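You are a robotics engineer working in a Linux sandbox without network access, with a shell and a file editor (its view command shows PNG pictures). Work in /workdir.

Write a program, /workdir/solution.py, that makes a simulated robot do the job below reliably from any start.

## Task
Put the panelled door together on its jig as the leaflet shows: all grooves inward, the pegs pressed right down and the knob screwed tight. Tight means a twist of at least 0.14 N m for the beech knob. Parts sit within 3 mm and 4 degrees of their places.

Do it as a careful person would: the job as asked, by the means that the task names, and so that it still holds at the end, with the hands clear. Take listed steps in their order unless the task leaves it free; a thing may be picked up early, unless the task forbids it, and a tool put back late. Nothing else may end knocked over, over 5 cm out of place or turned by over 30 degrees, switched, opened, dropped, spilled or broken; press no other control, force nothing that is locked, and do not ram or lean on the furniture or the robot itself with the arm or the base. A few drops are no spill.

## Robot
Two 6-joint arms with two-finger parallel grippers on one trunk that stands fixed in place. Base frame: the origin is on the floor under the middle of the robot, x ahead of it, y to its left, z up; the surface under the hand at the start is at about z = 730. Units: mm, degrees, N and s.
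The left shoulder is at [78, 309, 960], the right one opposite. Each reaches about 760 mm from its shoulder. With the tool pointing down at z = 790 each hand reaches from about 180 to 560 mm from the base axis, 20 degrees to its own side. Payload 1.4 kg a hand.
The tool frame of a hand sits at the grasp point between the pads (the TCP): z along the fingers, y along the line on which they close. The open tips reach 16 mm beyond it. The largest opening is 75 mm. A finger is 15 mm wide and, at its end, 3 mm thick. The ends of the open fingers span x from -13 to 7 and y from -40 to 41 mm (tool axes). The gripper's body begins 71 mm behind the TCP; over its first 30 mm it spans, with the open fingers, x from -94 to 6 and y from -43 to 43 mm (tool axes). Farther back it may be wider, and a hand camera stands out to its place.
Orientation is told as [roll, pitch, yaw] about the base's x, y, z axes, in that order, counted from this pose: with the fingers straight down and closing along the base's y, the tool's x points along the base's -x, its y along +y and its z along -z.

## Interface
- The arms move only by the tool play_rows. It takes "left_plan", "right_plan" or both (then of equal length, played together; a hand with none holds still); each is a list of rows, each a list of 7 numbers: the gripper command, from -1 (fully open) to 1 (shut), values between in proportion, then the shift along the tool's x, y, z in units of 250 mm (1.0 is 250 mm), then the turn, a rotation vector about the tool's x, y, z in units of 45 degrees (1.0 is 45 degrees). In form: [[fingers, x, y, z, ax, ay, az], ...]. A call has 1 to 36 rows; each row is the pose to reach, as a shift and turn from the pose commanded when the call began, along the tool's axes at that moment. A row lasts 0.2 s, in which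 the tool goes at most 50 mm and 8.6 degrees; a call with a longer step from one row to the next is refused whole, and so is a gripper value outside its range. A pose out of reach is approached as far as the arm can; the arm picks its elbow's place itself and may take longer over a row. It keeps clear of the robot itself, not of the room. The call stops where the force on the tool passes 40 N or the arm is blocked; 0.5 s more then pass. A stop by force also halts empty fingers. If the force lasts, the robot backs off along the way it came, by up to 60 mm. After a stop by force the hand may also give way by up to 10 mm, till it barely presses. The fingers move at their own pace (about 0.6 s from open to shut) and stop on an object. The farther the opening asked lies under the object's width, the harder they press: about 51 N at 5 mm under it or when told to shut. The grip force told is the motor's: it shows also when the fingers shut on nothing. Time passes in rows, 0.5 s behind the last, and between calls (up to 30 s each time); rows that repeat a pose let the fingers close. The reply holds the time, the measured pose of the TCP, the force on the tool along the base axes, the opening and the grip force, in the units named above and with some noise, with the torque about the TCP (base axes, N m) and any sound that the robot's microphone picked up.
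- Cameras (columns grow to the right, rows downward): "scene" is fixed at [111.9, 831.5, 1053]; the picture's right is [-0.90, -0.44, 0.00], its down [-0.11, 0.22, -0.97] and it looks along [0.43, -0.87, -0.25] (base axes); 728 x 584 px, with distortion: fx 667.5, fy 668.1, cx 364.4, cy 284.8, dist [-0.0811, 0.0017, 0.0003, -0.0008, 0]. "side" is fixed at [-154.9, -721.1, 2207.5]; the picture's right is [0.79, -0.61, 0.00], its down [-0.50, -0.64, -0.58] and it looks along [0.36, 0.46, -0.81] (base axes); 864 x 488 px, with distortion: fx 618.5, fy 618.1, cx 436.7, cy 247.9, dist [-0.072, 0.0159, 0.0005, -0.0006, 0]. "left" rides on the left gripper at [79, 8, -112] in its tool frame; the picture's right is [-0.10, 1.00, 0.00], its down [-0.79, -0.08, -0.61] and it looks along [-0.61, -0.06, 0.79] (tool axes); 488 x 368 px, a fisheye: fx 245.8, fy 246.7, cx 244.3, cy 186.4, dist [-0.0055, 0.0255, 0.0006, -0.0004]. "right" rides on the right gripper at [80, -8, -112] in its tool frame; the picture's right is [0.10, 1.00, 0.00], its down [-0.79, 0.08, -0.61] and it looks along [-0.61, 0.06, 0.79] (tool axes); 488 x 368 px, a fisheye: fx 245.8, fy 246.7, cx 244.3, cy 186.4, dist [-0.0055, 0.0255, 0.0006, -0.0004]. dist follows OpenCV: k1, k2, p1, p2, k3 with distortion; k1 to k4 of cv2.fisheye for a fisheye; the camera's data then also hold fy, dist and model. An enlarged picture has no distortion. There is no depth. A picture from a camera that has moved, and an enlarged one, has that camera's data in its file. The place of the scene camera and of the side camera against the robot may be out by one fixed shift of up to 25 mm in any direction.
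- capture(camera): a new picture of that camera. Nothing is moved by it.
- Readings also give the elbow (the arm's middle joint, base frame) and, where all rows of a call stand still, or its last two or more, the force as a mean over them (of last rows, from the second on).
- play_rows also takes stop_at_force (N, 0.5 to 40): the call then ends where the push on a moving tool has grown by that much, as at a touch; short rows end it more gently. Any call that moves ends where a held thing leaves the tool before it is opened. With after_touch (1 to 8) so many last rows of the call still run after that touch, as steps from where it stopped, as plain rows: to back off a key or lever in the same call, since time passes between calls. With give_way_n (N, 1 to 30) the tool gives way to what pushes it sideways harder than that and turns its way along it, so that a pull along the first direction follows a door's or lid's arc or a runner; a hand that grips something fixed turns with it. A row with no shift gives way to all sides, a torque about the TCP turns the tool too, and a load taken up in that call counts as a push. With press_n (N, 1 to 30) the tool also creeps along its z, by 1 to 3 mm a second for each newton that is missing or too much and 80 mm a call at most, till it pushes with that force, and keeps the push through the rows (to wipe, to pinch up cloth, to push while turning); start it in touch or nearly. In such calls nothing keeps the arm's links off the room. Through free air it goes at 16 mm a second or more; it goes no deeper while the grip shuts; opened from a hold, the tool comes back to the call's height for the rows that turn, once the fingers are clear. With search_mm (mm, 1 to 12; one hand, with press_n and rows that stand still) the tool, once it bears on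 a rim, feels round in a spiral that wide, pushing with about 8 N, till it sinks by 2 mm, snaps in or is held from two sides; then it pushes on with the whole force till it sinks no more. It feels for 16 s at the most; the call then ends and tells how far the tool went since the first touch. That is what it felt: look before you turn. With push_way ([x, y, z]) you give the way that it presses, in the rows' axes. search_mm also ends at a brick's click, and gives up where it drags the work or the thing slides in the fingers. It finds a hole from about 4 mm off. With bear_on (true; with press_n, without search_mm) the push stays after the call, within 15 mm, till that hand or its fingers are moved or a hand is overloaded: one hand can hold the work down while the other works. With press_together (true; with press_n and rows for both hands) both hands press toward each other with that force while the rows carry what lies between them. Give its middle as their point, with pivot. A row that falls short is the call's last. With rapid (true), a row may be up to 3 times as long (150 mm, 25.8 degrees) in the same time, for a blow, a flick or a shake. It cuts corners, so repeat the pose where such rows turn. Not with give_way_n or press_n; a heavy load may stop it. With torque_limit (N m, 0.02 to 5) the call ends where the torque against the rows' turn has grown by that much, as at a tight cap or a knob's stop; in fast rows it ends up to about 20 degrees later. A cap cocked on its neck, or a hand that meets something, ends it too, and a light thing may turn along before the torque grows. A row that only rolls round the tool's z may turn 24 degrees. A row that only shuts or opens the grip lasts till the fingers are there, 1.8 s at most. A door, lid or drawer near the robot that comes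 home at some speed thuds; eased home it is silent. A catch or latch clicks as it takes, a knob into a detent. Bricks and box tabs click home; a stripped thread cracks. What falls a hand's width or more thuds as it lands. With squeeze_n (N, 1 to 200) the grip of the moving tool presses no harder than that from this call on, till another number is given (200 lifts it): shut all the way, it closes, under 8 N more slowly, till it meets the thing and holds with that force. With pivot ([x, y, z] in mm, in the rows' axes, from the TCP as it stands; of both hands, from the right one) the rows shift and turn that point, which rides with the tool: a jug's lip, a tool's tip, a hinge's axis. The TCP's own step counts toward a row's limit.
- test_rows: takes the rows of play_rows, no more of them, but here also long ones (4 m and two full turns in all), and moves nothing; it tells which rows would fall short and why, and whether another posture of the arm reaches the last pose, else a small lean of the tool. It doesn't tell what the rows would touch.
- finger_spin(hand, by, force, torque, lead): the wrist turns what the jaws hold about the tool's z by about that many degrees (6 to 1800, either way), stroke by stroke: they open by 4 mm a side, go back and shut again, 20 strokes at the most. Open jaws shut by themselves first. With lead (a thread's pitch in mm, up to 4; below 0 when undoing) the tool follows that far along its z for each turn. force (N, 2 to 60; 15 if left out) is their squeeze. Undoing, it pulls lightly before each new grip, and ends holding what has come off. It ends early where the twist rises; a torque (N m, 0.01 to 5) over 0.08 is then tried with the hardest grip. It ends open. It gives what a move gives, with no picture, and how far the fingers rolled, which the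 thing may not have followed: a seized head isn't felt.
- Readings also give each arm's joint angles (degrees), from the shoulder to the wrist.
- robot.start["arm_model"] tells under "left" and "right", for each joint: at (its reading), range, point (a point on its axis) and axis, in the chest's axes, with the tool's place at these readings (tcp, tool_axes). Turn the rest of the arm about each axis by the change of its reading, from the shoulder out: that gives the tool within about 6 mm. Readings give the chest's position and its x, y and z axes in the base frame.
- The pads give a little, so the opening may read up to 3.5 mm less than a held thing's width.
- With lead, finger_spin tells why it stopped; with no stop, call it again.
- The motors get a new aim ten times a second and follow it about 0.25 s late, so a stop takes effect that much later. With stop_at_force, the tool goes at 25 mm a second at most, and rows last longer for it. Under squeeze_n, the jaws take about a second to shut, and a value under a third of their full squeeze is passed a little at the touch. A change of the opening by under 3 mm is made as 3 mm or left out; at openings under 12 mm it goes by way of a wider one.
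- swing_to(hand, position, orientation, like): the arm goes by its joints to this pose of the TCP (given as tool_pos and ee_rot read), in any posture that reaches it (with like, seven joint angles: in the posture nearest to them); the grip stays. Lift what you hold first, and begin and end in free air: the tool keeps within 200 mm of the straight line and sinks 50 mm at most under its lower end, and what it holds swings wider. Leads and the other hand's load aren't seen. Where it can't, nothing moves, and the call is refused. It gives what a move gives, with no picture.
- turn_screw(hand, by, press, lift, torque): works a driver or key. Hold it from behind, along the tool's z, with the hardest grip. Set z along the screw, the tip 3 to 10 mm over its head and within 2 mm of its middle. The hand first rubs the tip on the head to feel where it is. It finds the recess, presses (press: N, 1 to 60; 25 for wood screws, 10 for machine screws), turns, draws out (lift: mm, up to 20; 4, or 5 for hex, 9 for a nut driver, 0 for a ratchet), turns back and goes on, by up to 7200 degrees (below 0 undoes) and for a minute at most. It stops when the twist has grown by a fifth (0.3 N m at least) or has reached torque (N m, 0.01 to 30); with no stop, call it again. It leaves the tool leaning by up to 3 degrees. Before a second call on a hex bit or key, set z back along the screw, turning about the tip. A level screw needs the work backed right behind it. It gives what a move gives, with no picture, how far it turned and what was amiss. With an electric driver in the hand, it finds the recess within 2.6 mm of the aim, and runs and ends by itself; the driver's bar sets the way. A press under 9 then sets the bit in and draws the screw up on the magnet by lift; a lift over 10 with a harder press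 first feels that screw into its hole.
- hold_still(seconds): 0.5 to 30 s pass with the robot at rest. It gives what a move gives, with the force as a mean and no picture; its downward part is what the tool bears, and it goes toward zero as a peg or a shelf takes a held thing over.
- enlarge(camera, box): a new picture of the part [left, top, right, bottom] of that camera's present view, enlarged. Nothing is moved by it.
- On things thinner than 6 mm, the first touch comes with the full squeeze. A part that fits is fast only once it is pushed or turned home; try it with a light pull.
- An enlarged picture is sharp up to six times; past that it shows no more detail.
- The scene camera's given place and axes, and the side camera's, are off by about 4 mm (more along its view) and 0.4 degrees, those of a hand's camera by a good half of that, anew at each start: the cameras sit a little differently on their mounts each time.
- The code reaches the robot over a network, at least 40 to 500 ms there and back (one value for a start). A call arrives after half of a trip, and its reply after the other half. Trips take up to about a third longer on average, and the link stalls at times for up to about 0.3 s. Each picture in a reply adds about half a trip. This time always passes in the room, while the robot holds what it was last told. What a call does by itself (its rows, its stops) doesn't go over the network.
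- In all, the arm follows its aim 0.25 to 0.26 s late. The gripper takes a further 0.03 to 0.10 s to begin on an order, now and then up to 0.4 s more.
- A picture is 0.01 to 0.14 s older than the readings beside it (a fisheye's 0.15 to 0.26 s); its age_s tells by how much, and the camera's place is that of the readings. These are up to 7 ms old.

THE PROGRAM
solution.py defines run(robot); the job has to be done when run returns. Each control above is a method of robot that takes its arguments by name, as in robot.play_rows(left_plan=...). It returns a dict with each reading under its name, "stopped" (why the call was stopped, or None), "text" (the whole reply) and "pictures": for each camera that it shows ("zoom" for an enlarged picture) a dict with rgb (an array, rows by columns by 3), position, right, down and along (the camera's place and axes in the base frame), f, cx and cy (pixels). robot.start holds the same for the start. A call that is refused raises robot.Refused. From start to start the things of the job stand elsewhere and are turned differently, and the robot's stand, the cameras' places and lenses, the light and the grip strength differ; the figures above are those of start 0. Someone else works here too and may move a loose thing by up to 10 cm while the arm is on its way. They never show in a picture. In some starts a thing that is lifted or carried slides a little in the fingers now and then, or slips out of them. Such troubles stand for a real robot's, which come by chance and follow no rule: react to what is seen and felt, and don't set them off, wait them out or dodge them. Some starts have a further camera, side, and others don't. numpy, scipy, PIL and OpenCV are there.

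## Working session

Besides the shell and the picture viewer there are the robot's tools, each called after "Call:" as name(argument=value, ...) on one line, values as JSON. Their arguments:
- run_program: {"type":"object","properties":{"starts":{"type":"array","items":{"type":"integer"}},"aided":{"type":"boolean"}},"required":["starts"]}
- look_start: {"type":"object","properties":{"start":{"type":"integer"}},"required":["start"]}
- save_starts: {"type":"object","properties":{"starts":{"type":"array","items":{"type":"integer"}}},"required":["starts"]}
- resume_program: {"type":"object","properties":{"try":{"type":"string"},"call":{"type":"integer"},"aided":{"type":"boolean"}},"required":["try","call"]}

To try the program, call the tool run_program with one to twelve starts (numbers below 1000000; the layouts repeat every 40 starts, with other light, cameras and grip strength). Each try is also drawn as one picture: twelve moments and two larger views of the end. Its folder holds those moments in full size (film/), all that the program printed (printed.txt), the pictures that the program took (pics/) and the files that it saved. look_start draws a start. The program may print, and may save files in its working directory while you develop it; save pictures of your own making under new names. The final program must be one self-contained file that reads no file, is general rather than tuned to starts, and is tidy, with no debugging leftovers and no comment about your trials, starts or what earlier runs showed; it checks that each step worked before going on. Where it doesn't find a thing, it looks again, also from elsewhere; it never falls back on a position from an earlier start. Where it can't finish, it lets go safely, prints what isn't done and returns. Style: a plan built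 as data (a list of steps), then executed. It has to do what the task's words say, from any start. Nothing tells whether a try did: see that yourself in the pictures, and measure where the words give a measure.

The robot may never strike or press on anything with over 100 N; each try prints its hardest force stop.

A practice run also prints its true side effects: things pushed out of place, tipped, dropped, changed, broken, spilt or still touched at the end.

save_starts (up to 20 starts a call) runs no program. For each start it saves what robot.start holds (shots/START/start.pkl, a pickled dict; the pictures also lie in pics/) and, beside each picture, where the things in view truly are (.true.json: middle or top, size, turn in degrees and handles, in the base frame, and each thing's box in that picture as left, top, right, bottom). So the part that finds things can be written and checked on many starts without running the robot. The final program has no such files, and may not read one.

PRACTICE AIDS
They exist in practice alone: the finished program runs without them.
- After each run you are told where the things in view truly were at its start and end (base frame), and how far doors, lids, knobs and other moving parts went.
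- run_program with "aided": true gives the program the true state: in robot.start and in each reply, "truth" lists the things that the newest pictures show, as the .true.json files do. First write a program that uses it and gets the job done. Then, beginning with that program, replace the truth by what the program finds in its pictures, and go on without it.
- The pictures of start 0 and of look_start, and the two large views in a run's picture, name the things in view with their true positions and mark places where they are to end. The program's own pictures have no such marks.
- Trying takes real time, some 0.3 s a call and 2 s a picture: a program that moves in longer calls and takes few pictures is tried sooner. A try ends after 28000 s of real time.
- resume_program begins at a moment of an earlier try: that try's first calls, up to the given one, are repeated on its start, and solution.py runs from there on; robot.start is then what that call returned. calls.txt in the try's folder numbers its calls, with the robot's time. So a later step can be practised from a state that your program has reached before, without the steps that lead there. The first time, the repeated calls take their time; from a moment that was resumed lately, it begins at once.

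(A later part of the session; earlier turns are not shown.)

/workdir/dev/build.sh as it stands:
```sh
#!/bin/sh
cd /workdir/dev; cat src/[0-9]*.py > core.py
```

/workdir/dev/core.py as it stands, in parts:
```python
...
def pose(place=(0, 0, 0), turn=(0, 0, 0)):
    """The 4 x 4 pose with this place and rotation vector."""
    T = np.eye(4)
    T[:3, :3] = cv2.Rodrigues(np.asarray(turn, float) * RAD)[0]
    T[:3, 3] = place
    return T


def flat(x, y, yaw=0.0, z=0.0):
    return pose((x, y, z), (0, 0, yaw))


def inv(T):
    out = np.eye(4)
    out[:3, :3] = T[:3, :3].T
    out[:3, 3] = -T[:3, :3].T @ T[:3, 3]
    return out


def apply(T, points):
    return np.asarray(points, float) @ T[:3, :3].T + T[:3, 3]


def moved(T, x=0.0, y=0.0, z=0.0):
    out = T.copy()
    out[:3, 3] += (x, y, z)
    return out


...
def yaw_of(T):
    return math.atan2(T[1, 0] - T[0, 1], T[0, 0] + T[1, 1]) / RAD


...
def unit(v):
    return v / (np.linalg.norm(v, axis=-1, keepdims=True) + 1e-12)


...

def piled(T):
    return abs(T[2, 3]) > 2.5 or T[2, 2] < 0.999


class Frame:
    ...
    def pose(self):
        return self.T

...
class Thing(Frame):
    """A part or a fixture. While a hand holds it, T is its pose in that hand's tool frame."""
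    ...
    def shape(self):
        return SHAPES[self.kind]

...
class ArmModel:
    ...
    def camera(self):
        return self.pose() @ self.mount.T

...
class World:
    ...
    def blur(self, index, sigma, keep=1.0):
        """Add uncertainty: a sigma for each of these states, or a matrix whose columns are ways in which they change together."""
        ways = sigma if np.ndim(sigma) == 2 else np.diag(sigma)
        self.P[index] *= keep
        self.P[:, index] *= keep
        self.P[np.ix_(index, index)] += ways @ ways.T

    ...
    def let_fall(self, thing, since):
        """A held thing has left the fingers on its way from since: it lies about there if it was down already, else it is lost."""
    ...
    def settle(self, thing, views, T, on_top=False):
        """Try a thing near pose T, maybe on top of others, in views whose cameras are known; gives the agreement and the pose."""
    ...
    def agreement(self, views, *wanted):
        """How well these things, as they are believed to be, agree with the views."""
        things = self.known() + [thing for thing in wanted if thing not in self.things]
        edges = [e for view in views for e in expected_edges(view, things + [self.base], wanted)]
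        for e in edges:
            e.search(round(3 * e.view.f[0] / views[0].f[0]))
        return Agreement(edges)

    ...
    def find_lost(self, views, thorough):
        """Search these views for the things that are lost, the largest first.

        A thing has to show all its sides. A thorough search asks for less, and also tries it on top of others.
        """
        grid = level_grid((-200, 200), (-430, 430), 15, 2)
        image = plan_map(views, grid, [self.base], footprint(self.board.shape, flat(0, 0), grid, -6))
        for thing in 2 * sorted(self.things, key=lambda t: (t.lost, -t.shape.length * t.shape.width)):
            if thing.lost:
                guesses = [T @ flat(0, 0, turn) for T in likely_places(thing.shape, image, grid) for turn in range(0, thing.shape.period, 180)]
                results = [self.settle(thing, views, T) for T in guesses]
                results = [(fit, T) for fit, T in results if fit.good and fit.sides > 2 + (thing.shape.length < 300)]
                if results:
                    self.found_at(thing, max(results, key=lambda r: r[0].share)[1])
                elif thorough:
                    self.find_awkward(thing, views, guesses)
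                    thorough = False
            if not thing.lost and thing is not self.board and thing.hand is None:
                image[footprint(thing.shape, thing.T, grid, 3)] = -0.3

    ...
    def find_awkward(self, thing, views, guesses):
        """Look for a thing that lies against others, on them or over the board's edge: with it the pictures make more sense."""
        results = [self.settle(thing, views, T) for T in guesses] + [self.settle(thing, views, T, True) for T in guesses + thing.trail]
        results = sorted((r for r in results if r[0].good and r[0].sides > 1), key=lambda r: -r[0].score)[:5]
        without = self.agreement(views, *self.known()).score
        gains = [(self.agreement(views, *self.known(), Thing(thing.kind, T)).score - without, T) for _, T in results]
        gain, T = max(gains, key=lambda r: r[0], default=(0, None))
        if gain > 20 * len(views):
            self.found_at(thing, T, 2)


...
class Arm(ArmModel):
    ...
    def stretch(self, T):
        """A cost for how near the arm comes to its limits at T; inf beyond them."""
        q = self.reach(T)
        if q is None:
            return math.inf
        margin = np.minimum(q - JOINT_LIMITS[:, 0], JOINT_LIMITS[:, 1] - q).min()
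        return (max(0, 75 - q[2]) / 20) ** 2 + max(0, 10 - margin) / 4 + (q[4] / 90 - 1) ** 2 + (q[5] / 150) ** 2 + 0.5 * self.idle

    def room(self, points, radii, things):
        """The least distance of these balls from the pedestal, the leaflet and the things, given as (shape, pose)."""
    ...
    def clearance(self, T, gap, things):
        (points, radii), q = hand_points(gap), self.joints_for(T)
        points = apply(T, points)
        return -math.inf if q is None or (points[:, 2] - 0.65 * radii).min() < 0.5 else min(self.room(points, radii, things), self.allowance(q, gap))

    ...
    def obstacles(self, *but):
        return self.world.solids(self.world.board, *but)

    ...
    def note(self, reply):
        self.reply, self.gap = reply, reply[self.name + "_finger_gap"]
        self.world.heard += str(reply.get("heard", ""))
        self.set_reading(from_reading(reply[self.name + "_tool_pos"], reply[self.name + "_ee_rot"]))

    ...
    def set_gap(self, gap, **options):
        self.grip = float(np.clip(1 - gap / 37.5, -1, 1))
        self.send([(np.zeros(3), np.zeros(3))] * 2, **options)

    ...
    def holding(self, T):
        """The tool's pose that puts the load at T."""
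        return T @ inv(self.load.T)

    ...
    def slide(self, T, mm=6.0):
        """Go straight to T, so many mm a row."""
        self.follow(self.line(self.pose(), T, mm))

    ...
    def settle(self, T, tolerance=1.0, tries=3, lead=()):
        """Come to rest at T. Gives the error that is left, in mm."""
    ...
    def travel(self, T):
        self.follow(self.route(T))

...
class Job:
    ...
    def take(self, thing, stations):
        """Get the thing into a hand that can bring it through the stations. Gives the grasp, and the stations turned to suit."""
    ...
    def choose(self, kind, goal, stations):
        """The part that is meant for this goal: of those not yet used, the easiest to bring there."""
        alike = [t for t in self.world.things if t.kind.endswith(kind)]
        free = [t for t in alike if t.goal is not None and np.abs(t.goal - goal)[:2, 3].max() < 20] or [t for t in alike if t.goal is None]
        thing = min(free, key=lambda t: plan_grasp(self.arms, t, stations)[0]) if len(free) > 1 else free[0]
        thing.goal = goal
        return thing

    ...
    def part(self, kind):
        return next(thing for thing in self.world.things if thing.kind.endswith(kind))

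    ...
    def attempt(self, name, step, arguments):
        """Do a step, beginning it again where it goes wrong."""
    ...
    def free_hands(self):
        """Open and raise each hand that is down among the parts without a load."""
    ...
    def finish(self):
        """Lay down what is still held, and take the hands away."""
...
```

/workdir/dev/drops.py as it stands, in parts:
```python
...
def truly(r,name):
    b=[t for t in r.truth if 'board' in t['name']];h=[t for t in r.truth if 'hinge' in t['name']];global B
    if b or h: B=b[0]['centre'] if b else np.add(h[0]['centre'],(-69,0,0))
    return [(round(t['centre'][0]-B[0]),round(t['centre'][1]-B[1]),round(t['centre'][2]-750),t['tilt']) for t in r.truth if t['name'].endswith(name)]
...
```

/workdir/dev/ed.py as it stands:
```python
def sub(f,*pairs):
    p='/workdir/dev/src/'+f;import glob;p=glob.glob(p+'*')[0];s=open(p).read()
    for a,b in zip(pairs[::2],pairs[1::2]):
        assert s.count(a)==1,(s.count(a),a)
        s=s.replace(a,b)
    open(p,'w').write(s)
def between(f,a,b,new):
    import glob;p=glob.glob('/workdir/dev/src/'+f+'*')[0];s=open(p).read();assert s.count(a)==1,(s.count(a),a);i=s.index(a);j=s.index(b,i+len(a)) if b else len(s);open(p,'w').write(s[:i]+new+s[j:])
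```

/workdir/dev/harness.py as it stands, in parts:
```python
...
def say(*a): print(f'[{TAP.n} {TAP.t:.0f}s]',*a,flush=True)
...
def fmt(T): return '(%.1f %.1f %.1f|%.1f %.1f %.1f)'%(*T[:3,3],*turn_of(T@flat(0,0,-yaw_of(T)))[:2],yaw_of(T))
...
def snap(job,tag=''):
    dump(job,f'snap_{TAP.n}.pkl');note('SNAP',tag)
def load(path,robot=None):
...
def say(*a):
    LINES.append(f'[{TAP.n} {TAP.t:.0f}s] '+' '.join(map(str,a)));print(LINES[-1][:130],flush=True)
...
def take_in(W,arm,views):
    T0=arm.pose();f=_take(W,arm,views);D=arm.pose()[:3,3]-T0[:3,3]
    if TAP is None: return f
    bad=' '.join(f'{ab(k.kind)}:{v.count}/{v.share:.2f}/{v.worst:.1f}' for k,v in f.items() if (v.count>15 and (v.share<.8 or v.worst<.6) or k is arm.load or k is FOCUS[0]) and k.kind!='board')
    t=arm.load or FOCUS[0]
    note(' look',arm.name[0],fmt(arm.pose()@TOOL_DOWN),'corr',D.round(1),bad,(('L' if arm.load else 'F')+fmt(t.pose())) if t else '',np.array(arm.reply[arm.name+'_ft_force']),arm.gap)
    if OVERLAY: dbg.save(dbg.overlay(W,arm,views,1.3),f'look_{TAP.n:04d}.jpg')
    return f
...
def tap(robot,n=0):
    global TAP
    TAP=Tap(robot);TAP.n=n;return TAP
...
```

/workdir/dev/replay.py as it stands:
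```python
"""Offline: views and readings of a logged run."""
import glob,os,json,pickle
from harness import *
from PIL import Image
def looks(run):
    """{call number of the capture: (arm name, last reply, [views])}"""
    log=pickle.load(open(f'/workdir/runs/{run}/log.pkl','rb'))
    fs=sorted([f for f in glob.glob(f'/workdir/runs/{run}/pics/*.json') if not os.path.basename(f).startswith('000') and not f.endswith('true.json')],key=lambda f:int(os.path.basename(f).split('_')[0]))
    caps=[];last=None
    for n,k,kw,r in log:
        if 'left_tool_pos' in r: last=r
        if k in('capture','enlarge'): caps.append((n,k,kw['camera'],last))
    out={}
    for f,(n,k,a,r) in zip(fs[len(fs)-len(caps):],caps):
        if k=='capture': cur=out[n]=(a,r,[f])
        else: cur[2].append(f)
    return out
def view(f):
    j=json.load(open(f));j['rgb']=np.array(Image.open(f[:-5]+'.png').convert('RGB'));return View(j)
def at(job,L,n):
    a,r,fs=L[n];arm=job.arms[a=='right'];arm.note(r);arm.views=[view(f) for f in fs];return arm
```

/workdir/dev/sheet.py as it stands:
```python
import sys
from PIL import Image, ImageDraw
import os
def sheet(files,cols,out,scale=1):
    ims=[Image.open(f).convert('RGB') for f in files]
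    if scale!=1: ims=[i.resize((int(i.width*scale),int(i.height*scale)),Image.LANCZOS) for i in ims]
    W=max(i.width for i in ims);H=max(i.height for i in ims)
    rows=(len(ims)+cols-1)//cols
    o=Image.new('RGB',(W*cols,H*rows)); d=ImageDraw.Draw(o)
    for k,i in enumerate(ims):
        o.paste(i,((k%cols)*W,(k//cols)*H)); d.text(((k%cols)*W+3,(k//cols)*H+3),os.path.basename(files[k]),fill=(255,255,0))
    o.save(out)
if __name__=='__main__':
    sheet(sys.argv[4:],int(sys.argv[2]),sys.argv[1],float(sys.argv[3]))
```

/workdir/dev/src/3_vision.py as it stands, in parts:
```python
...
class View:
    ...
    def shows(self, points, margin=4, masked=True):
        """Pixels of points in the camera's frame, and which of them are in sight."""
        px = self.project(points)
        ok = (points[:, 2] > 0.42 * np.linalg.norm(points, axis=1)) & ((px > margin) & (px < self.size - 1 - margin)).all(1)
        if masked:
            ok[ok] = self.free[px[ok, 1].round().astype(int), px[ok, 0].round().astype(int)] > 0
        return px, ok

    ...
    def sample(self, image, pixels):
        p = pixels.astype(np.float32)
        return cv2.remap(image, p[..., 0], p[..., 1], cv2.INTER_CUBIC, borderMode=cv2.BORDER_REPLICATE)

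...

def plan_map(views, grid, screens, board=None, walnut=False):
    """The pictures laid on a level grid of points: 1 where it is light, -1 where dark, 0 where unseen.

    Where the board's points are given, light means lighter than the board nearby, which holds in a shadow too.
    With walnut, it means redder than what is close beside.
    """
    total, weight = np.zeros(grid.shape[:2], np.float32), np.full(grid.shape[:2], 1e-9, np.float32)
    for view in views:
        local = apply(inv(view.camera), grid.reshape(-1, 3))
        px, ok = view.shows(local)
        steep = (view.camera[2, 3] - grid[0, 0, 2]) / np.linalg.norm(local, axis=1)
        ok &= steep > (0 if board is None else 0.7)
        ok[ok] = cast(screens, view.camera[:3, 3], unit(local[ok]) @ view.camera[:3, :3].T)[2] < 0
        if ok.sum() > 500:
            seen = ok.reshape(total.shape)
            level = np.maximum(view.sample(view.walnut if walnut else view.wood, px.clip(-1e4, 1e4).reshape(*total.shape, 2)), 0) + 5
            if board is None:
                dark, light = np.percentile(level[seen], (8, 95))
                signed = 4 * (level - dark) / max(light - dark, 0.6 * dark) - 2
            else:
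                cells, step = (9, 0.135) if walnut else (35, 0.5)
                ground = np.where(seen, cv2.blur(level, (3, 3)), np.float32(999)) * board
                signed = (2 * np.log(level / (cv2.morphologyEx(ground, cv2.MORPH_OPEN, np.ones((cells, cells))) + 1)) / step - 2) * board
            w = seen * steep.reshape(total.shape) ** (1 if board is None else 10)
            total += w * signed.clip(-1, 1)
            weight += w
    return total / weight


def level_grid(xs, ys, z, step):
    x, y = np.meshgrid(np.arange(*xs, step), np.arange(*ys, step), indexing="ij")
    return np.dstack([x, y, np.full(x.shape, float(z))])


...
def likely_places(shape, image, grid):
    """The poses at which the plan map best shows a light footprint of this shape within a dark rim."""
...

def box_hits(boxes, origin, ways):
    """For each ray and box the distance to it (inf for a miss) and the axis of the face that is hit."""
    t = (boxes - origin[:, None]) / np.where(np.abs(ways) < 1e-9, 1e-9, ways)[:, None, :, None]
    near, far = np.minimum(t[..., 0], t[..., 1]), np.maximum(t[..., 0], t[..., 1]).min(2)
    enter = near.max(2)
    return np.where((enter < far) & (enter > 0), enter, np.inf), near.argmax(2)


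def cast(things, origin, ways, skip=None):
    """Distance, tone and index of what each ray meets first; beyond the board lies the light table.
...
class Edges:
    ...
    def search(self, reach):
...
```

View /tmp/s.png

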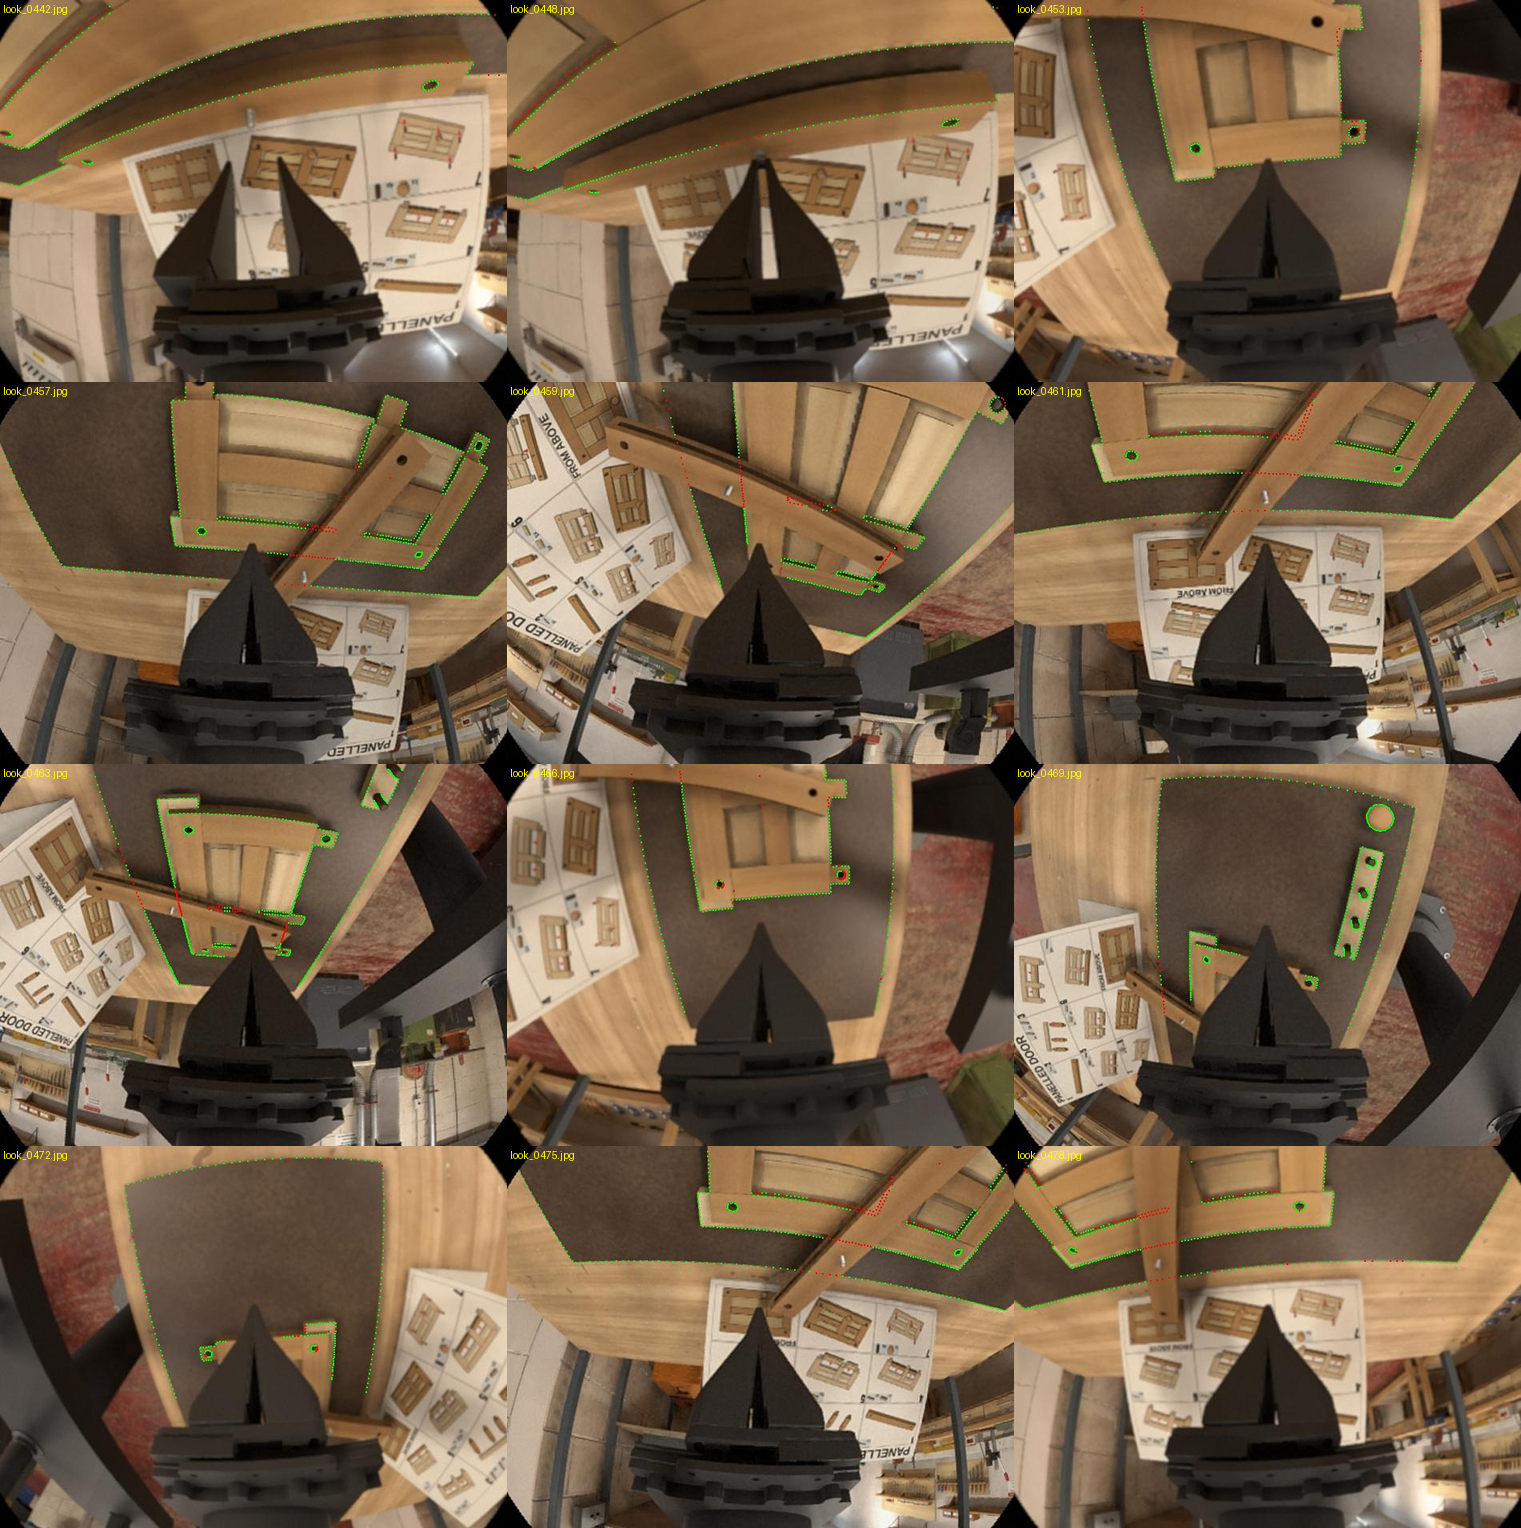

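```bash
cd /workdir; cat > /tmp/e5.py <<'E'
import sys;sys.path.insert(0,'/workdir/dev')
from ed import *
between('3','''def plan_map(''','''def level_grid(''','''def plan_view(view, grid, screens, walnut=False):
    """A picture laid on a level grid of points: its brightness there, and how steeply each point is seen, or 0."""
    local = apply(inv(view.camera), grid.reshape(-1, 3))
    px, ok = view.shows(local)
    ok[ok] = cast(screens, view.camera[:3, 3], unit(local[ok]) @ view.camera[:3, :3].T)[2] < 0
    level = view.sample(view.walnut if walnut else view.wood, px.clip(-1e4, 1e4).reshape(*grid.shape[:2], 2))
    return np.maximum(level, 0) + 5, (ok * (view.camera[2, 3] - grid[0, 0, 2]) / np.linalg.norm(local, axis=1)).reshape(level.shape)


def plan_map(views, grid, screens, board=None, walnut=False):
    """The pictures laid on a level grid of points: 1 where it is light, -1 where dark, 0 where unseen.

    Where the board's points are given, light means lighter than the board nearby, which holds in a shadow too.
    With walnut, it means redder than what is close beside.
    """
    total, weight = np.zeros(grid.shape[:2], np.float32), np.full(grid.shape[:2], 1e-9, np.float32)
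    for view in views:
        level, steep = plan_view(view, grid, screens, walnut)
        seen = steep > (0 if board is None else 0.7)
        if seen.sum() > 500:
            if board is None:
                dark, light = np.percentile(level[seen], (8, 95))
                signed = 4 * (level - dark) / max(light - dark, 0.6 * dark) - 2
            else:
                cells, step = (9, 0.135) if walnut else (35, 0.5)
                ground = np.where(seen, cv2.blur(level, (3, 3)), np.float32(999)) * board
                signed = (2 * np.log(level / (cv2.morphologyEx(ground, cv2.MORPH_OPEN, np.ones((cells, cells))) + 1)) / step - 2) * board
            w = seen * steep ** (1 if board is None else 10)
            total += w * signed.clip(-1, 1)
            weight += w
    return total / weight


''')
sub('3','''def box_hits(''','''def outlined_places(shape, views, things, screens):
    """The poses at which edges that the known things don't explain best trace this shape, lying on top of the door."""
    (x0, x1), (y0, y1), (_, top) = max(shape.boxes, key=lambda box: (np.diff(box[:2]).prod(), box[2, 1]))
    grid, slopes, found = level_grid((-200, 260), (-260, 260), 20 + top, 2), [], []
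    for view in views:
        level, steep = plan_view(view, grid, screens)
        _, tone, which = cast(things, view.camera[:3, 3], unit(grid.reshape(-1, 3) - view.camera[:3, 3]))
        known = (tone + 20.0 * which).reshape(level.shape)
        plain = cv2.erode((steep > 0.5) * (cv2.morphologyEx(known, cv2.MORPH_GRADIENT, np.ones((3, 3))) == 0) * 1.0, np.ones((3, 3)))
        slopes.append((np.dstack(np.gradient(cv2.GaussianBlur(np.log(level), (0, 0), 0.6))), plain))
    patch = level_grid(*[(-2 * int(x1 / 2 + 10), 2 * int(x1 / 2 + 10) + 1)] * 2, 0, 2)
    for yaw in range(0, 180, 2):
        x, y, _ = np.abs(apply(flat(0, 0, -yaw), patch)).transpose(2, 0, 1)
        score = 0
        for axis, side in enumerate(((np.abs(x - x1) < 1.2) & (y < y1), (np.abs(y - y1) < 1.2) & (x < x1))):
            turn = flat(0, 0, yaw + 90 * axis)[:2, :2]
            edge = sum(plain * (cv2.dilate((np.abs(slope @ turn) @ (1, -2) / EDGE).clip(0, 1), np.ones((3, 3))) - 0.3) for slope, plain in slopes)
            score += cv2.filter2D(edge, -1, side * 1.0, borderType=cv2.BORDER_CONSTANT)
        i, j = np.unravel_index(score.argmax(), score.shape)
        found.append((score[i, j], flat(*grid[i, j, :2], yaw)))
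    return found


def box_hits(''')
E
python3 /tmp/e5.py; sh dev/build.sh; cat > /tmp/a6.py <<'E'
import sys;sys.path.insert(0,'/workdir/dev')
from replay import *
import harness;harness.TAP=None
run='055_start327';L=looks(run)
job=load(f'/workdir/runs/{run}/snap_437.pkl');W=job.world
t=job.part('knob stile');t.lost=True
V=[]
for n in (453,457,459,461,463,466,469,472,475,478,481,484):
    arm=at(job,L,n);W.take_in(arm,arm.views);V+=arm.views
    for core.EDGE in (0.03,0.06):
        t0=time.time();f=outlined_places(t.shape,V[-2:],W.known(),[W.base]);f.sort(key=lambda r:-r[0])
        print(n,core.EDGE,[(round(s),*T[:2,3].astype(int).tolist(),round(yaw_of(T))) for s,T in f[:5]],round(time.time()-t0,1))
E
OMP_NUM_THREADS=1 python3 /tmp/a6.py
```

```text
453 0.03 [(267, 170, 136, 90), (151, 168, 136, 92), (146, 200, 134, 86), (145, 200, 134, 88), (144, 212, 130, 74)] 0.9
453 0.06 [(220, 158, 136, 90), (122, 164, 138, 88), (112, 164, 142, 86), (109, 74, -6, 160), (104, 74, -8, 162)] 0.9
457 0.03 [(355, 170, 136, 90), (239, 76, -6, 160), (223, 76, -10, 158), (220, 76, -8, 162), (204, 168, 136, 92)] 1.2
457 0.06 [(221, 168, 138, 90), (218, 76, -6, 160), (200, 76, -10, 158), (200, 76, -8, 162), (147, 76, -10, 164)] 1.1
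459 0.03 [(347, 76, -8, 160), (305, 76, -10, 158), (296, 76, -8, 162), (251, 82, -14, 0), (239, 74, -14, 164)] 1.1
459 0.06 [(301, 76, -8, 160), (255, 76, -10, 158), (247, 76, -8, 162), (204, 74, -14, 164), (185, 74, -16, 156)] 1.1
461 0.03 [(376, 74, -8, 160), (334, 76, -8, 158), (329, 160, -46, 0), (321, 76, -10, 162), (283, 72, -14, 164)] 1.0
461 0.06 [(327, 74, -8, 160), (283, 76, -8, 158), (277, 74, -10, 162), (239, 72, -14, 164), (230, 102, -42, 0)] 1.1
463 0.03 [(311, 78, -8, 158), (308, 74, -8, 160), (288, 72, -10, 162), (276, 130, -44, 0), (266, 172, -50, 90)] 1.1
463 0.06 [(272, 74, -8, 160), (270, 76, -8, 158), (248, 72, -10, 162), (222, 72, -14, 164), (207, -186, -100, 90)] 1.1
466 0.03 [(364, 178, 130, 90), (283, 74, -6, 160), (269, 72, -6, 158), (250, 72, -8, 162), (217, 180, 102, 92)] 1.1
466 0.06 [(281, 178, 130, 90), (257, 74, -6, 160), (235, 74, -8, 158), (224, 72, -8, 162), (169, 90, -18, 164)] 1.1
469 0.03 [(359, 178, 132, 90), (213, 78, -8, 160), (209, 210, -26, 88), (201, 210, 38, 86), (199, 180, 100, 92)] 1.1
469 0.06 [(290, 178, 128, 90), (196, 78, -8, 160), (167, 78, -8, 158), (166, 178, 134, 88), (164, 74, -10, 162)] 1.1
472 0.03 [(309, 178, 124, 90), (187, 182, 124, 92), (175, 206, 94, 86), (173, 210, 94, 88), (171, 184, 124, 94)] 1.1
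472 0.06 [(251, 178, 126, 90), (136, 180, 126, 92), (134, 178, 168, 88), (121, 170, 100, 86), (114, 180, 128, 94)] 1.1
475 0.03 [(432, 178, 138, 90), (250, 180, 138, 92), (240, 178, 138, 88), (228, 182, 134, 94), (220, 176, 138, 96)] 1.1
475 0.06 [(356, 178, 138, 90), (193, 180, 138, 92), (184, 178, 138, 88), (161, 174, 134, 94), (161, 88, -12, 160)] 1.1
478 0.03 [(561, 144, 0, 90), (341, 78, -8, 160), (332, 78, -8, 158), (314, 78, -10, 162), (269, 82, -6, 156)] 1.1
478 0.06 [(487, 144, 0, 90), (304, 88, -12, 160), (280, 88, -12, 158), (261, 78, -10, 162), (205, 146, 148, 88)] 1.1
481 0.03 [(389, 142, 50, 90), (250, 74, -6, 160), (241, 46, 8, 0), (236, 76, -8, 158), (235, 76, -8, 162)] 1.2
481 0.06 [(327, 144, 148, 90), (218, 74, -6, 160), (206, 78, -10, 158), (204, 76, -6, 162), (178, 144, 188, 88)] 1.2
484 0.03 [(437, -148, -4, 90), (208, -122, -106, 86), (202, 76, -8, 160), (197, -124, -140, 84), (191, 48, 0, 158)] 1.1
484 0.06 [(263, -64, 2, 90), (175, 76, -8, 160), (164, 74, -10, 158), (163, 76, -6, 162), (133, 74, -12, 156)] 1.1
```

```bash
cd /workdir; cat > /tmp/e6.py <<'E'
import sys;sys.path.insert(0,'/workdir/dev')
from ed import *
between('3','''def outlined_places(''','''def box_hits(''','''def outlined_places(shape, views, things, screens):
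    """The poses at which edges that the known things don't explain best trace this shape, lying on top of the door."""
    (_, length), (_, width), (_, top) = max(shape.boxes, key=lambda box: (np.diff(box[:2]).prod(), box[2, 1]))
    grid, near, slopes, found = level_grid((-180, 180), (-300, 300), 20 + top, 2), np.ones((3, 3)), [], []
    for view in views:
        level, steep = plan_view(view, grid, screens)
        _, tone, which = (v.reshape(level.shape) for v in cast(things, view.camera[:3, 3], unit(grid.reshape(-1, 3) - view.camera[:3, 3])))
        blank = (steep > 0.5) & (which >= 0) & (cv2.morphologyEx(tone + 20.0 * which, cv2.MORPH_GRADIENT, near) == 0)
        slopes.append((np.dstack(np.gradient(cv2.GaussianBlur(np.log(level), (0, 0), 0.6))), cv2.erode(blank * 1.0, near)))
    patch, door = level_grid(*[(-2 * int(length / 2 + 10), 2 * int(length / 2 + 10) + 1)] * 2, 0, 2), (np.abs(grid) < (115, 175, 99)).all(2)
    for yaw in range(0, 180, 2):
        (x, y, _), score = np.abs(apply(flat(0, 0, -yaw), patch)).transpose(2, 0, 1), 0
        for turn, sides in ((0, (np.abs(x - length) < 1.2) & (y < width)), (90, (np.abs(y - width) < 1.2) & (x < length))):
            axes = flat(0, 0, yaw + turn)[:2, :2]
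            edge = sum(blank * (cv2.dilate((np.abs(slope @ axes) @ (20, -40)).clip(0, 1), near) - 0.3) for slope, blank in slopes)
            score += cv2.filter2D(edge, -1, sides * 1.0, borderType=cv2.BORDER_CONSTANT) * door
        found.append((score.max(), flat(*grid.reshape(-1, 3)[score.argmax(), :2], yaw)))
    peaks = [found[k] for k in range(90) if found[k][0] >= max(found[k - 1][0], found[k - 89][0])]
    return [T for _, T in sorted(peaks, key=lambda peak: -peak[0])[:3]]


''')
sub('4','''        results = [self.settle(thing, views, T) for T in guesses] + [self.settle(thing, views, T, True) for T in guesses + thing.trail]
''','''        raised = guesses + thing.trail + either_way(thing.shape, outlined_places(thing.shape, views, self.known(), [self.base]))
        results = [self.settle(thing, views, T) for T in guesses] + [self.settle(thing, views, T, True) for T in raised]
''',
'''                guesses = [T @ flat(0, 0, turn) for T in likely_places(thing.shape, image, grid) for turn in range(0, thing.shape.period, 180)]
''','''                guesses = either_way(thing.shape, likely_places(thing.shape, image, grid))
''','''def piled(T):''','''def either_way(shape, poses):
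    """These poses, and the same turned end for end if that makes a difference."""
    return [T @ flat(0, 0, turn) for T in poses for turn in range(0, shape.period, 180)]


def piled(T):''')
E
python3 /tmp/e6.py; sh dev/build.sh; cat > /tmp/a6.py <<'E'
import sys;sys.path.insert(0,'/workdir/dev')
from replay import *
import harness;harness.TAP=None
run='055_start327';L=looks(run)
job=load(f'/workdir/runs/{run}/snap_437.pkl');W=job.world
t=job.part('knob stile');t.lost=True
V=[]
for n in (453,457,459,461,463,466,469,472,475,478,481,484):
    arm=at(job,L,n);W.take_in(arm,arm.views);V+=arm.views;v=V[-2:]
    t0=time.time();f=outlined_places(t.shape,v,W.known(),[W.base]);wo=W.agreement(v,*W.known()).score
    print(n,[(*T[:2,3].astype(int).tolist(),round(yaw_of(T))) for T in f],round(time.time()-t0,1))
    for T in either_way(t.shape,f[:1]):
        fit,T=W.settle(t,v,T,True);print('    ',fmt(T),fit.count,round(fit.share,2),round(fit.worst,2),fit.sides,fit.good,W.agreement(v,*W.known(),Thing(t.kind,T)).score-wo)
E
OMP_NUM_THREADS=1 python3 /tmp/a6.py
```

```text
453 [(72, -6, 160), (-68, 140, 0), (74, 6, 90)] 0.9
     (76.2 -8.4 20.0|0.2 -0.1 160.1) 93 0.65 0.31 4 False 32.0
     (75.8 -8.6 19.9|0.2 -0.2 -20.1) 69 0.8 0.3 4 False 58.5
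457 [(76, -6, 160), (56, 8, 0), (60, -12, 172)] 1.2
     (76.2 -8.7 20.1|-0.4 0.1 159.8) 163 0.73 0.22 4 False 101.5
     (75.5 -9.2 20.3|-0.9 0.7 -20.2) 210 0.86 0.78 4 True 179.0
459 [(76, -8, 160), (58, -14, 90), (72, -14, 0)] 1.2
     (75.8 -8.5 19.8|-1.2 0.2 159.8) 319 0.76 0.25 4 False 225.0
     (75.9 -8.5 20.1|-0.9 0.2 -20.2) 318 0.88 0.75 4 True 326.5
461 [(60, -18, 90), (74, -8, 160), (72, -16, 0)] 1.2
     (57.1 -20.9 19.7|-0.3 0.5 89.6) 270 0.49 0.0 4 False -167.0
     (56.6 -21.7 19.9|-0.5 0.4 -90.2) 273 0.47 0.19 4 False -185.5
463 [(60, -6, 90), (72, -8, 158), (86, -28, 0)] 1.2
     (57.1 -11.4 19.6|0.2 0.6 90.1) 409 0.41 0.11 4 False -368.0
     (57.5 -8.5 19.2|0.4 0.2 -89.8) 413 0.43 0.03 4 False -333.0
466 [(72, -6, 160), (-56, 0, 90), (86, -26, 0)] 1.2
     (75.7 -10.0 20.3|-1.7 1.5 161.3) 217 0.74 0.25 4 False 131.5
     (76.0 -8.2 20.1|-0.4 0.2 -20.2) 208 0.85 0.76 4 True 189.0
469 [(-64, 142, 0), (72, -6, 160), (70, -20, 90)] 1.2
     (-72.0 134.2 19.5|0.4 -11.6 -1.2) 94 0.24 0.0 4 False -151.5
     (-70.5 138.1 19.3|-0.0 -0.0 179.4) 104 0.31 0.0 4 False -153.5
472 [(70, -38, 90), (-14, -64, 0), (94, 22, 96)] 1.2
     (63.3 -28.2 20.0|0.3 0.1 89.4) 83 0.23 0.0 4 False -106.0
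     (63.4 -28.4 19.9|-0.2 -0.3 -90.7) 79 0.23 0.0 4 False -95.5
475 [(106, -158, 90), (78, -10, 158), (46, -16, 0)] 1.2
     (102.5 -152.9 9.9|1.7 30.4 89.1) 181 0.07 0.01 4 False -298.0
     (102.2 -153.8 9.9|1.7 31.0 -91.6) 202 0.07 0.04 4 False -313.0
478 [(106, 162, 90), (88, -14, 158), (-34, 22, 0)] 1.2
     (102.6 163.1 10.1|-0.5 30.6 90.9) 344 0.01 0.0 4 False -612.5
     (103.4 162.6 10.2|-0.6 30.4 -89.2) 367 0.01 0.0 4 False -690.5
481 [(74, -10, 158), (-64, -14, 90), (46, 8, 0)] 1.2
     (79.2 -10.3 20.2|-0.4 0.2 159.7) 203 0.73 0.11 4 False 149.5
     (76.0 -8.9 20.4|-0.3 0.1 -20.3) 206 0.86 0.72 4 True 214.5
484 [(-64, -8, 90), (76, -8, 160), (-78, -152, 84)] 1.2
     (-67.6 -6.8 19.7|-0.1 0.1 90.1) 300 0.37 0.0 4 False -401.0
     (-67.5 -6.6 19.7|-0.1 0.2 -90.0) 300 0.38 0.0 4 False -397.5
```

```bash
cd /workdir; cat >> dev/drops.py <<'E'

def toss(job,thing,stations,rng,box=(-70,100,-130,130),z=30,spin=180):
    """Take the thing as for its work and let it go somewhere over the door."""
    for k in range(4):
        try: grasp,_=job.take(thing,stations);break
        except Trouble as e:
            say('T take',e)
            if k==3 or 'not found' in str(e): raise
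            job.free_hands()
    arm=grasp.arm;since=thing.pose()
    for _ in range(500):
        T=flat(rng.uniform(*box[:2]),rng.uniform(*box[2:]),yaw_of(since)+rng.uniform(-spin,spin),z)@pose(turn=(*rng.uniform(-8,8,2),0))
        p=apply(T,thing.shape.edges)
        if arm.stretch(arm.holding(T))<6 and arm.clearance(arm.holding(T),grasp.gap+10,arm.obstacles())>8 and arm.room(p,0*p[:,0],arm.obstacles())>3: break
    with contextlib.suppress(Trouble):
        arm.travel(arm.holding(T));arm.set_gap(min(75,grasp.gap+10))
    if thing.hand: arm.load=None;job.world.let_fall(thing,moved(since,z=10))
    arm.slide(moved(arm.pose(),z=35))
    say('tossed',thing.kind,'at',fmt(T))
def refind(r,job,thing):
    try: job.search()
    except Trouble as e: say('T',e,truly(r,thing.kind));raise
    say(' found',fmt(thing.T),min(truly(r,thing.kind),key=lambda t:math.dist(t[:2],thing.T[:2,3])))
E
cat > solution.py <<'E'
import sys;sys.path.insert(0,'/workdir/dev')
from drops import *
import drops
def run(robot):
    r=tap(robot,450);job=load('/workdir/runs/055_start327/snap_437.pkl',r);rng=np.random.default_rng(5);core.TRIES=5;drops.B=(485,5)
    for a in job.arms: a.note(robot.start);a.command=None
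    job.arms[0].grip=1.0
    t=job.part('knob stile');t.goal=flat(-92.5,0,90);t.lost=True;t.trail=[flat(92,-16,90,30)]
    st=[flat(-124,0,90),t.goal]
    try:
        job.free_hands();refind(r,job,t)
        for k in range(6):
            toss(job,t,st,rng,box=(-60,110,-50,50),spin=70);refind(r,job,t)
        job.attempt(*PLAN[11])
    except Trouble as e: say('TROUBLE',e)
    finally: snap(job);job.finish();finish()
E
```

```text
(no output)
```

Call:
resume_program(try="055_start327", call=450, aided=true)

```text
start 327: the program ran to its end; ended at 1766 s after 148 calls; force stops 0; side effects: none; picture: runs/056_start327/film.png
truly, at the start (base frame, mm): knob stile middle [632.0, 5.0, 766.0], turned -90.0 degrees; end rail middle [547.0, 227.0, 760.0], turned -90.0 degrees; end rail middle [547.0, 367.0, 760.0], turned -90.0 degrees; middle rail middle [547.0, 297.0, 760.0], turned -90.0 degrees; long muntin middle [409.0, 295.0, 760.0], turned -90.0 degrees; short muntin middle [347.0, 275.0, 760.0], turned -90.0 degrees; long panel middle [613.0, -280.0, 759.0], turned -90.0 degrees; short panel middle [437.0, -227.0, 759.0], turned -90.0 degrees; long panel middle [526.0, -280.0, 759.0], turned -90.0 degrees; short panel middle [437.0, -344.0, 759.0], turned -90.0 degrees; walnut peg middle [357.0, -200.0, 769.0], turned -90.0 degrees; walnut peg middle [357.0, -238.0, 769.0], turned -90.0 degrees; walnut peg middle [357.0, -276.0, 769.0], turned -90.0 degrees; walnut peg middle [357.0, -314.0, 769.0], turned -90.0 degrees; beech knob middle [357.0, -367.0, 765.0], turned -90.0 degrees; door jig board middle [485.0, 5.0, 747.0], turned -90.0 degrees
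truly, at the end (base frame, mm): knob stile middle [393.0, 6.0, 766.0], turned -90.0 degrees; end rail middle [474.0, -135.0, 760.0], turned -90.0 degrees; end rail middle [474.0, 146.0, 760.0], turned 90.0 degrees; middle rail middle [474.0, 32.0, 760.0], turned -90.0 degrees; long muntin middle [474.0, -50.0, 760.0], turned -90.0 degrees; short muntin middle [474.0, 88.0, 760.0], turned -90.0 degrees; long panel middle [436.0, -50.0, 759.0], turned -90.0 degrees; short panel middle [512.0, 88.0, 759.0], turned 90.0 degrees; long panel middle [512.0, -50.0, 759.0], turned -90.0 degrees; short panel middle [436.0, 88.0, 759.0], turned 90.0 degrees; walnut peg middle [357.0, -200.0, 769.0], turned -90.0 degrees; walnut peg middle [357.0, -238.0, 769.0], turned -90.0 degrees; walnut peg middle [357.0, -276.0, 769.0], turned -90.0 degrees; walnut peg middle [357.0, -314.0, 769.0], turned -90.0 degrees; beech knob middle [357.0, -367.0, 765.0], turned -90.0 degrees
[458 1255s]  found (76.2 -8.6 20.2|-0.4 0.2 -20.1) (76, -9, 36, 0)
[470 1307s] tossed knob stile at (-45.4 34.5 30.0|4.0 -6.2 -44.4)
[475 1331s]  found (-54.9 29.1 19.9|0.2 -0.2 -38.6) (-55, 29, 36, 0)
[484 1366s]   !! play_rows stopped in row 7 (left hand): the held thing left the tool None
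[487 1371s] tossed knob stile at (6.4 29.8 30.0|3.4 -1.8 -55.3)
[492 1397s]  found (4.5 26.7 20.0|-0.1 0.1 -51.6) (5, 27, 36, 0)
[503 1441s] tossed knob stile at (-57.7 49.9 30.0|3.8 -4.1 12.2)
[508 1463s]  found (-58.5 59.5 19.2|-3.9 -2.7 4.0) (-59, 60, 36, 4)
[519 1502s] tossed knob stile at (-57.4 43.2 30.0|-2.4 3.2 -34.3)
[524 1524s]  found (-52.5 49.3 19.5|-3.1 0.3 -37.4) (-52, 50, 36, 2)
[537 1569s] tossed knob stile at (-25.2 47.5 30.0|1.6 -0.3 -56.0)
[542 1592s]  found (-23.0 46.1 19.8|-0.1 0.0 -55.8) (-22, 46, 36, 0)
[555 1643s] tossed knob stile at (-19.5 41.1 30.0|-6.1 -4.4 -2.0)
[560 1665s]  found (-18.9 39.2 19.8|0.0 -0.1 -3.2) (-19, 39, 36, 0)
real 1845 s 11@560
```

```bash
cd /workdir; cat > solution.py <<'E'
import sys;sys.path.insert(0,'/workdir/dev')
from drops import *
import drops
def run(robot):
    r=tap(robot,278);job=load('/workdir/runs/055_start327/snap_278.pkl',r);rng=np.random.default_rng(6);core.TRIES=5;drops.B=(485,5)
    try:
        for k in (8,9,10):
            a=PLAN[k][2];goal=flat(*a['goal']);st=[moved(goal,x-goal[0,3]) for x in (a['entry'],a['let_go'])]
            t=job.choose(a['kind'],goal,st)
            for _ in range(5):
                toss(job,t,st,rng,box=(-80,70,-150,150),z=34,spin=60);refind(r,job,t)
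            job.attempt(*PLAN[k])
    except Trouble as e: say('TROUBLE',e)
    finally: snap(job);job.finish();finish()
E
```

```text
(no output)
```

Call:
resume_program(try="055_start327", call=278, aided=true)

```text
start 327: the program ran to its end; ended at 1577 s after 197 calls; force stops 0; side effects: none; picture: runs/057_start327/film.png
truly, at the start (base frame, mm): knob stile middle [632.0, 5.0, 766.0], turned -90.0 degrees; end rail middle [547.0, 227.0, 760.0], turned -90.0 degrees; end rail middle [547.0, 367.0, 760.0], turned -90.0 degrees; middle rail middle [547.0, 297.0, 760.0], turned -90.0 degrees; long muntin middle [409.0, 295.0, 760.0], turned -90.0 degrees; short muntin middle [347.0, 275.0, 760.0], turned -90.0 degrees; long panel middle [613.0, -280.0, 759.0], turned -90.0 degrees; short panel middle [437.0, -227.0, 759.0], turned -90.0 degrees; long panel middle [526.0, -280.0, 759.0], turned -90.0 degrees; short panel middle [437.0, -344.0, 759.0], turned -90.0 degrees; walnut peg middle [357.0, -200.0, 769.0], turned -90.0 degrees; walnut peg middle [357.0, -238.0, 769.0], turned -90.0 degrees; walnut peg middle [357.0, -276.0, 769.0], turned -90.0 degrees; walnut peg middle [357.0, -314.0, 769.0], turned -90.0 degrees; beech knob middle [357.0, -367.0, 765.0], turned -90.0 degrees; door jig board middle [485.0, 5.0, 747.0], turned -90.0 degrees
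truly, at the end (base frame, mm): knob stile middle [632.0, 5.0, 766.0], turned -90.0 degrees; end rail middle [473.0, -134.0, 760.0], turned -91.0 degrees; end rail middle [473.0, 148.0, 760.0], turned 88.0 degrees; middle rail middle [473.0, 33.0, 760.0], turned -91.0 degrees; long muntin middle [474.0, -49.0, 760.0], turned -90.0 degrees; short muntin middle [437.0, 103.0, 765.0], turned 154.0 degrees; long panel middle [613.0, -280.0, 759.0], turned -90.0 degrees; short panel middle [513.0, 88.0, 759.0], turned 90.0 degrees; long panel middle [512.0, -50.0, 759.0], turned -90.0 degrees; short panel middle [437.0, -344.0, 759.0], turned -90.0 degrees; walnut peg middle [357.0, -200.0, 769.0], turned -90.0 degrees; walnut peg middle [357.0, -238.0, 769.0], turned -90.0 degrees; walnut peg middle [357.0, -276.0, 769.0], turned -90.0 degrees; walnut peg middle [357.0, -314.0, 769.0], turned -90.0 degrees; beech knob middle [357.0, -367.0, 765.0], turned -90.0 degrees
[289 787s] tossed short muntin at (14.9 52.3 34.0|-6.7 -0.6 -110.3)
[299 828s]  found (17.0 53.8 19.5|-2.0 0.1 -115.0) (16, 54, 30, 2)
[310 868s]   !! play_rows stopped in row 12 (left hand): the held thing left the tool None
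[313 873s] tossed short muntin at (-72.2 105.1 34.0|7.0 6.1 6.6)
[315 879s]  found (-54.4 92.0 0.0|0.0 0.0 18.6) (-54, 92, 10, 0)
[324 904s]   !! play_rows stopped in row 8 (left hand): the held thing left the tool None
[327 910s] tossed short muntin at (0.9 141.1 34.0|5.9 -3.1 -8.4)
[331 922s]  found (-24.1 118.2 19.4|5.0 -0.2 3.0) (-24, 118, 30, 6)
[341 955s] tossed short muntin at (-33.2 114.4 34.0|7.8 -1.0 -49.2)
[343 963s]  found (-45.5 100.1 0.0|0.0 0.0 152.2) (-44, 102, 22, 25)
[474 1568s] T take not found: short muntin
[474 1568s] TROUBLE not found: short muntin
real 1582 s
```

```bash
cd /workdir; sed -n '/^\[341/,$p' runs/057_start327/trace.txt | cut -c1-190 | head -14; python3 dev/sheet.py /tmp/s.png 3 0.8 $(ls runs/057_start327/look_03[4-9]*.jpg | sed -n '1,9p')
```

```text
[341 955s] tossed short muntin at (-33.2 114.4 34.0|7.8 -1.0 -49.2)
[343 963s]  look l (-18.8 130.7 147.7|0.1 0.3 89.5) corr [-0.6 -1.2  0.3] sm:0/0.00/0.0 F(-24.1 116.8 0.0|0.0 0.0 -49.0) [ 0.   0.3 -0.4] 59.4
[343 963s]  found (-45.5 100.1 0.0|0.0 0.0 152.2) (-44, 102, 22, 25)
[343 963s] > pick short muntin left off9 tilt0
[346 974s]  look l (-35.1 96.5 50.6|-0.0 -0.5 -27.0) corr [ 0.2  0.3 -0.1] sm:64/0.66/0.1 F(-47.3 98.7 0.0|0.0 0.0 155.0) [-1.2  0.7  0.3] 36.1
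[346 974s] < pick False
[348 982s]  look l (-41.8 138.2 144.4|-10.0 0.4 89.2) corr [-0.4 -0.7  0.3] sm:0/0.00/0.0 F(-47.2 98.7 0.0|0.0 0.0 155.0) [-0.1 -0.3 -0.8] 36.1
[348 982s] > pick short muntin left off9 tilt-8
[351 993s]  look l (-37.2 96.9 50.5|-3.5 -7.7 -26.5) corr [ 0.1  0.2 -0. ] sm:68/0.71/0.3 F(-47.7 98.8 0.0|0.0 0.0 154.9) [ 0.8 -0.4  1. ] 36.1
[357 1010s] < pick False
[357 1010s] > pick short muntin left off17 tilt-16
[360 1016s]  look l (-35.7 91.5 45.6|-6.6 -14.4 -24.9) corr [-1.3 -2.  -0.7] er:78/0.44/0.4 sm:56/0.59/0.1 sp:28/0.82/0.6 F(-43.3 98.4 0.0|0.0 0.0 154.5) [ 0.6 -0.8  0.2] 41.4
[360 1016s] < pick False
[362 1024s]  look l (-37.3 139.2 145.9|-10.1 0.5 89.9) corr [-0.1  0.1  0.2] er:86/0.60/0.4 sm:0/0.00/0.0 F(-43.3 98.4 0.0|0.0 0.0 154.5) [ 0.9 -1.  -0.1] 41.4
```

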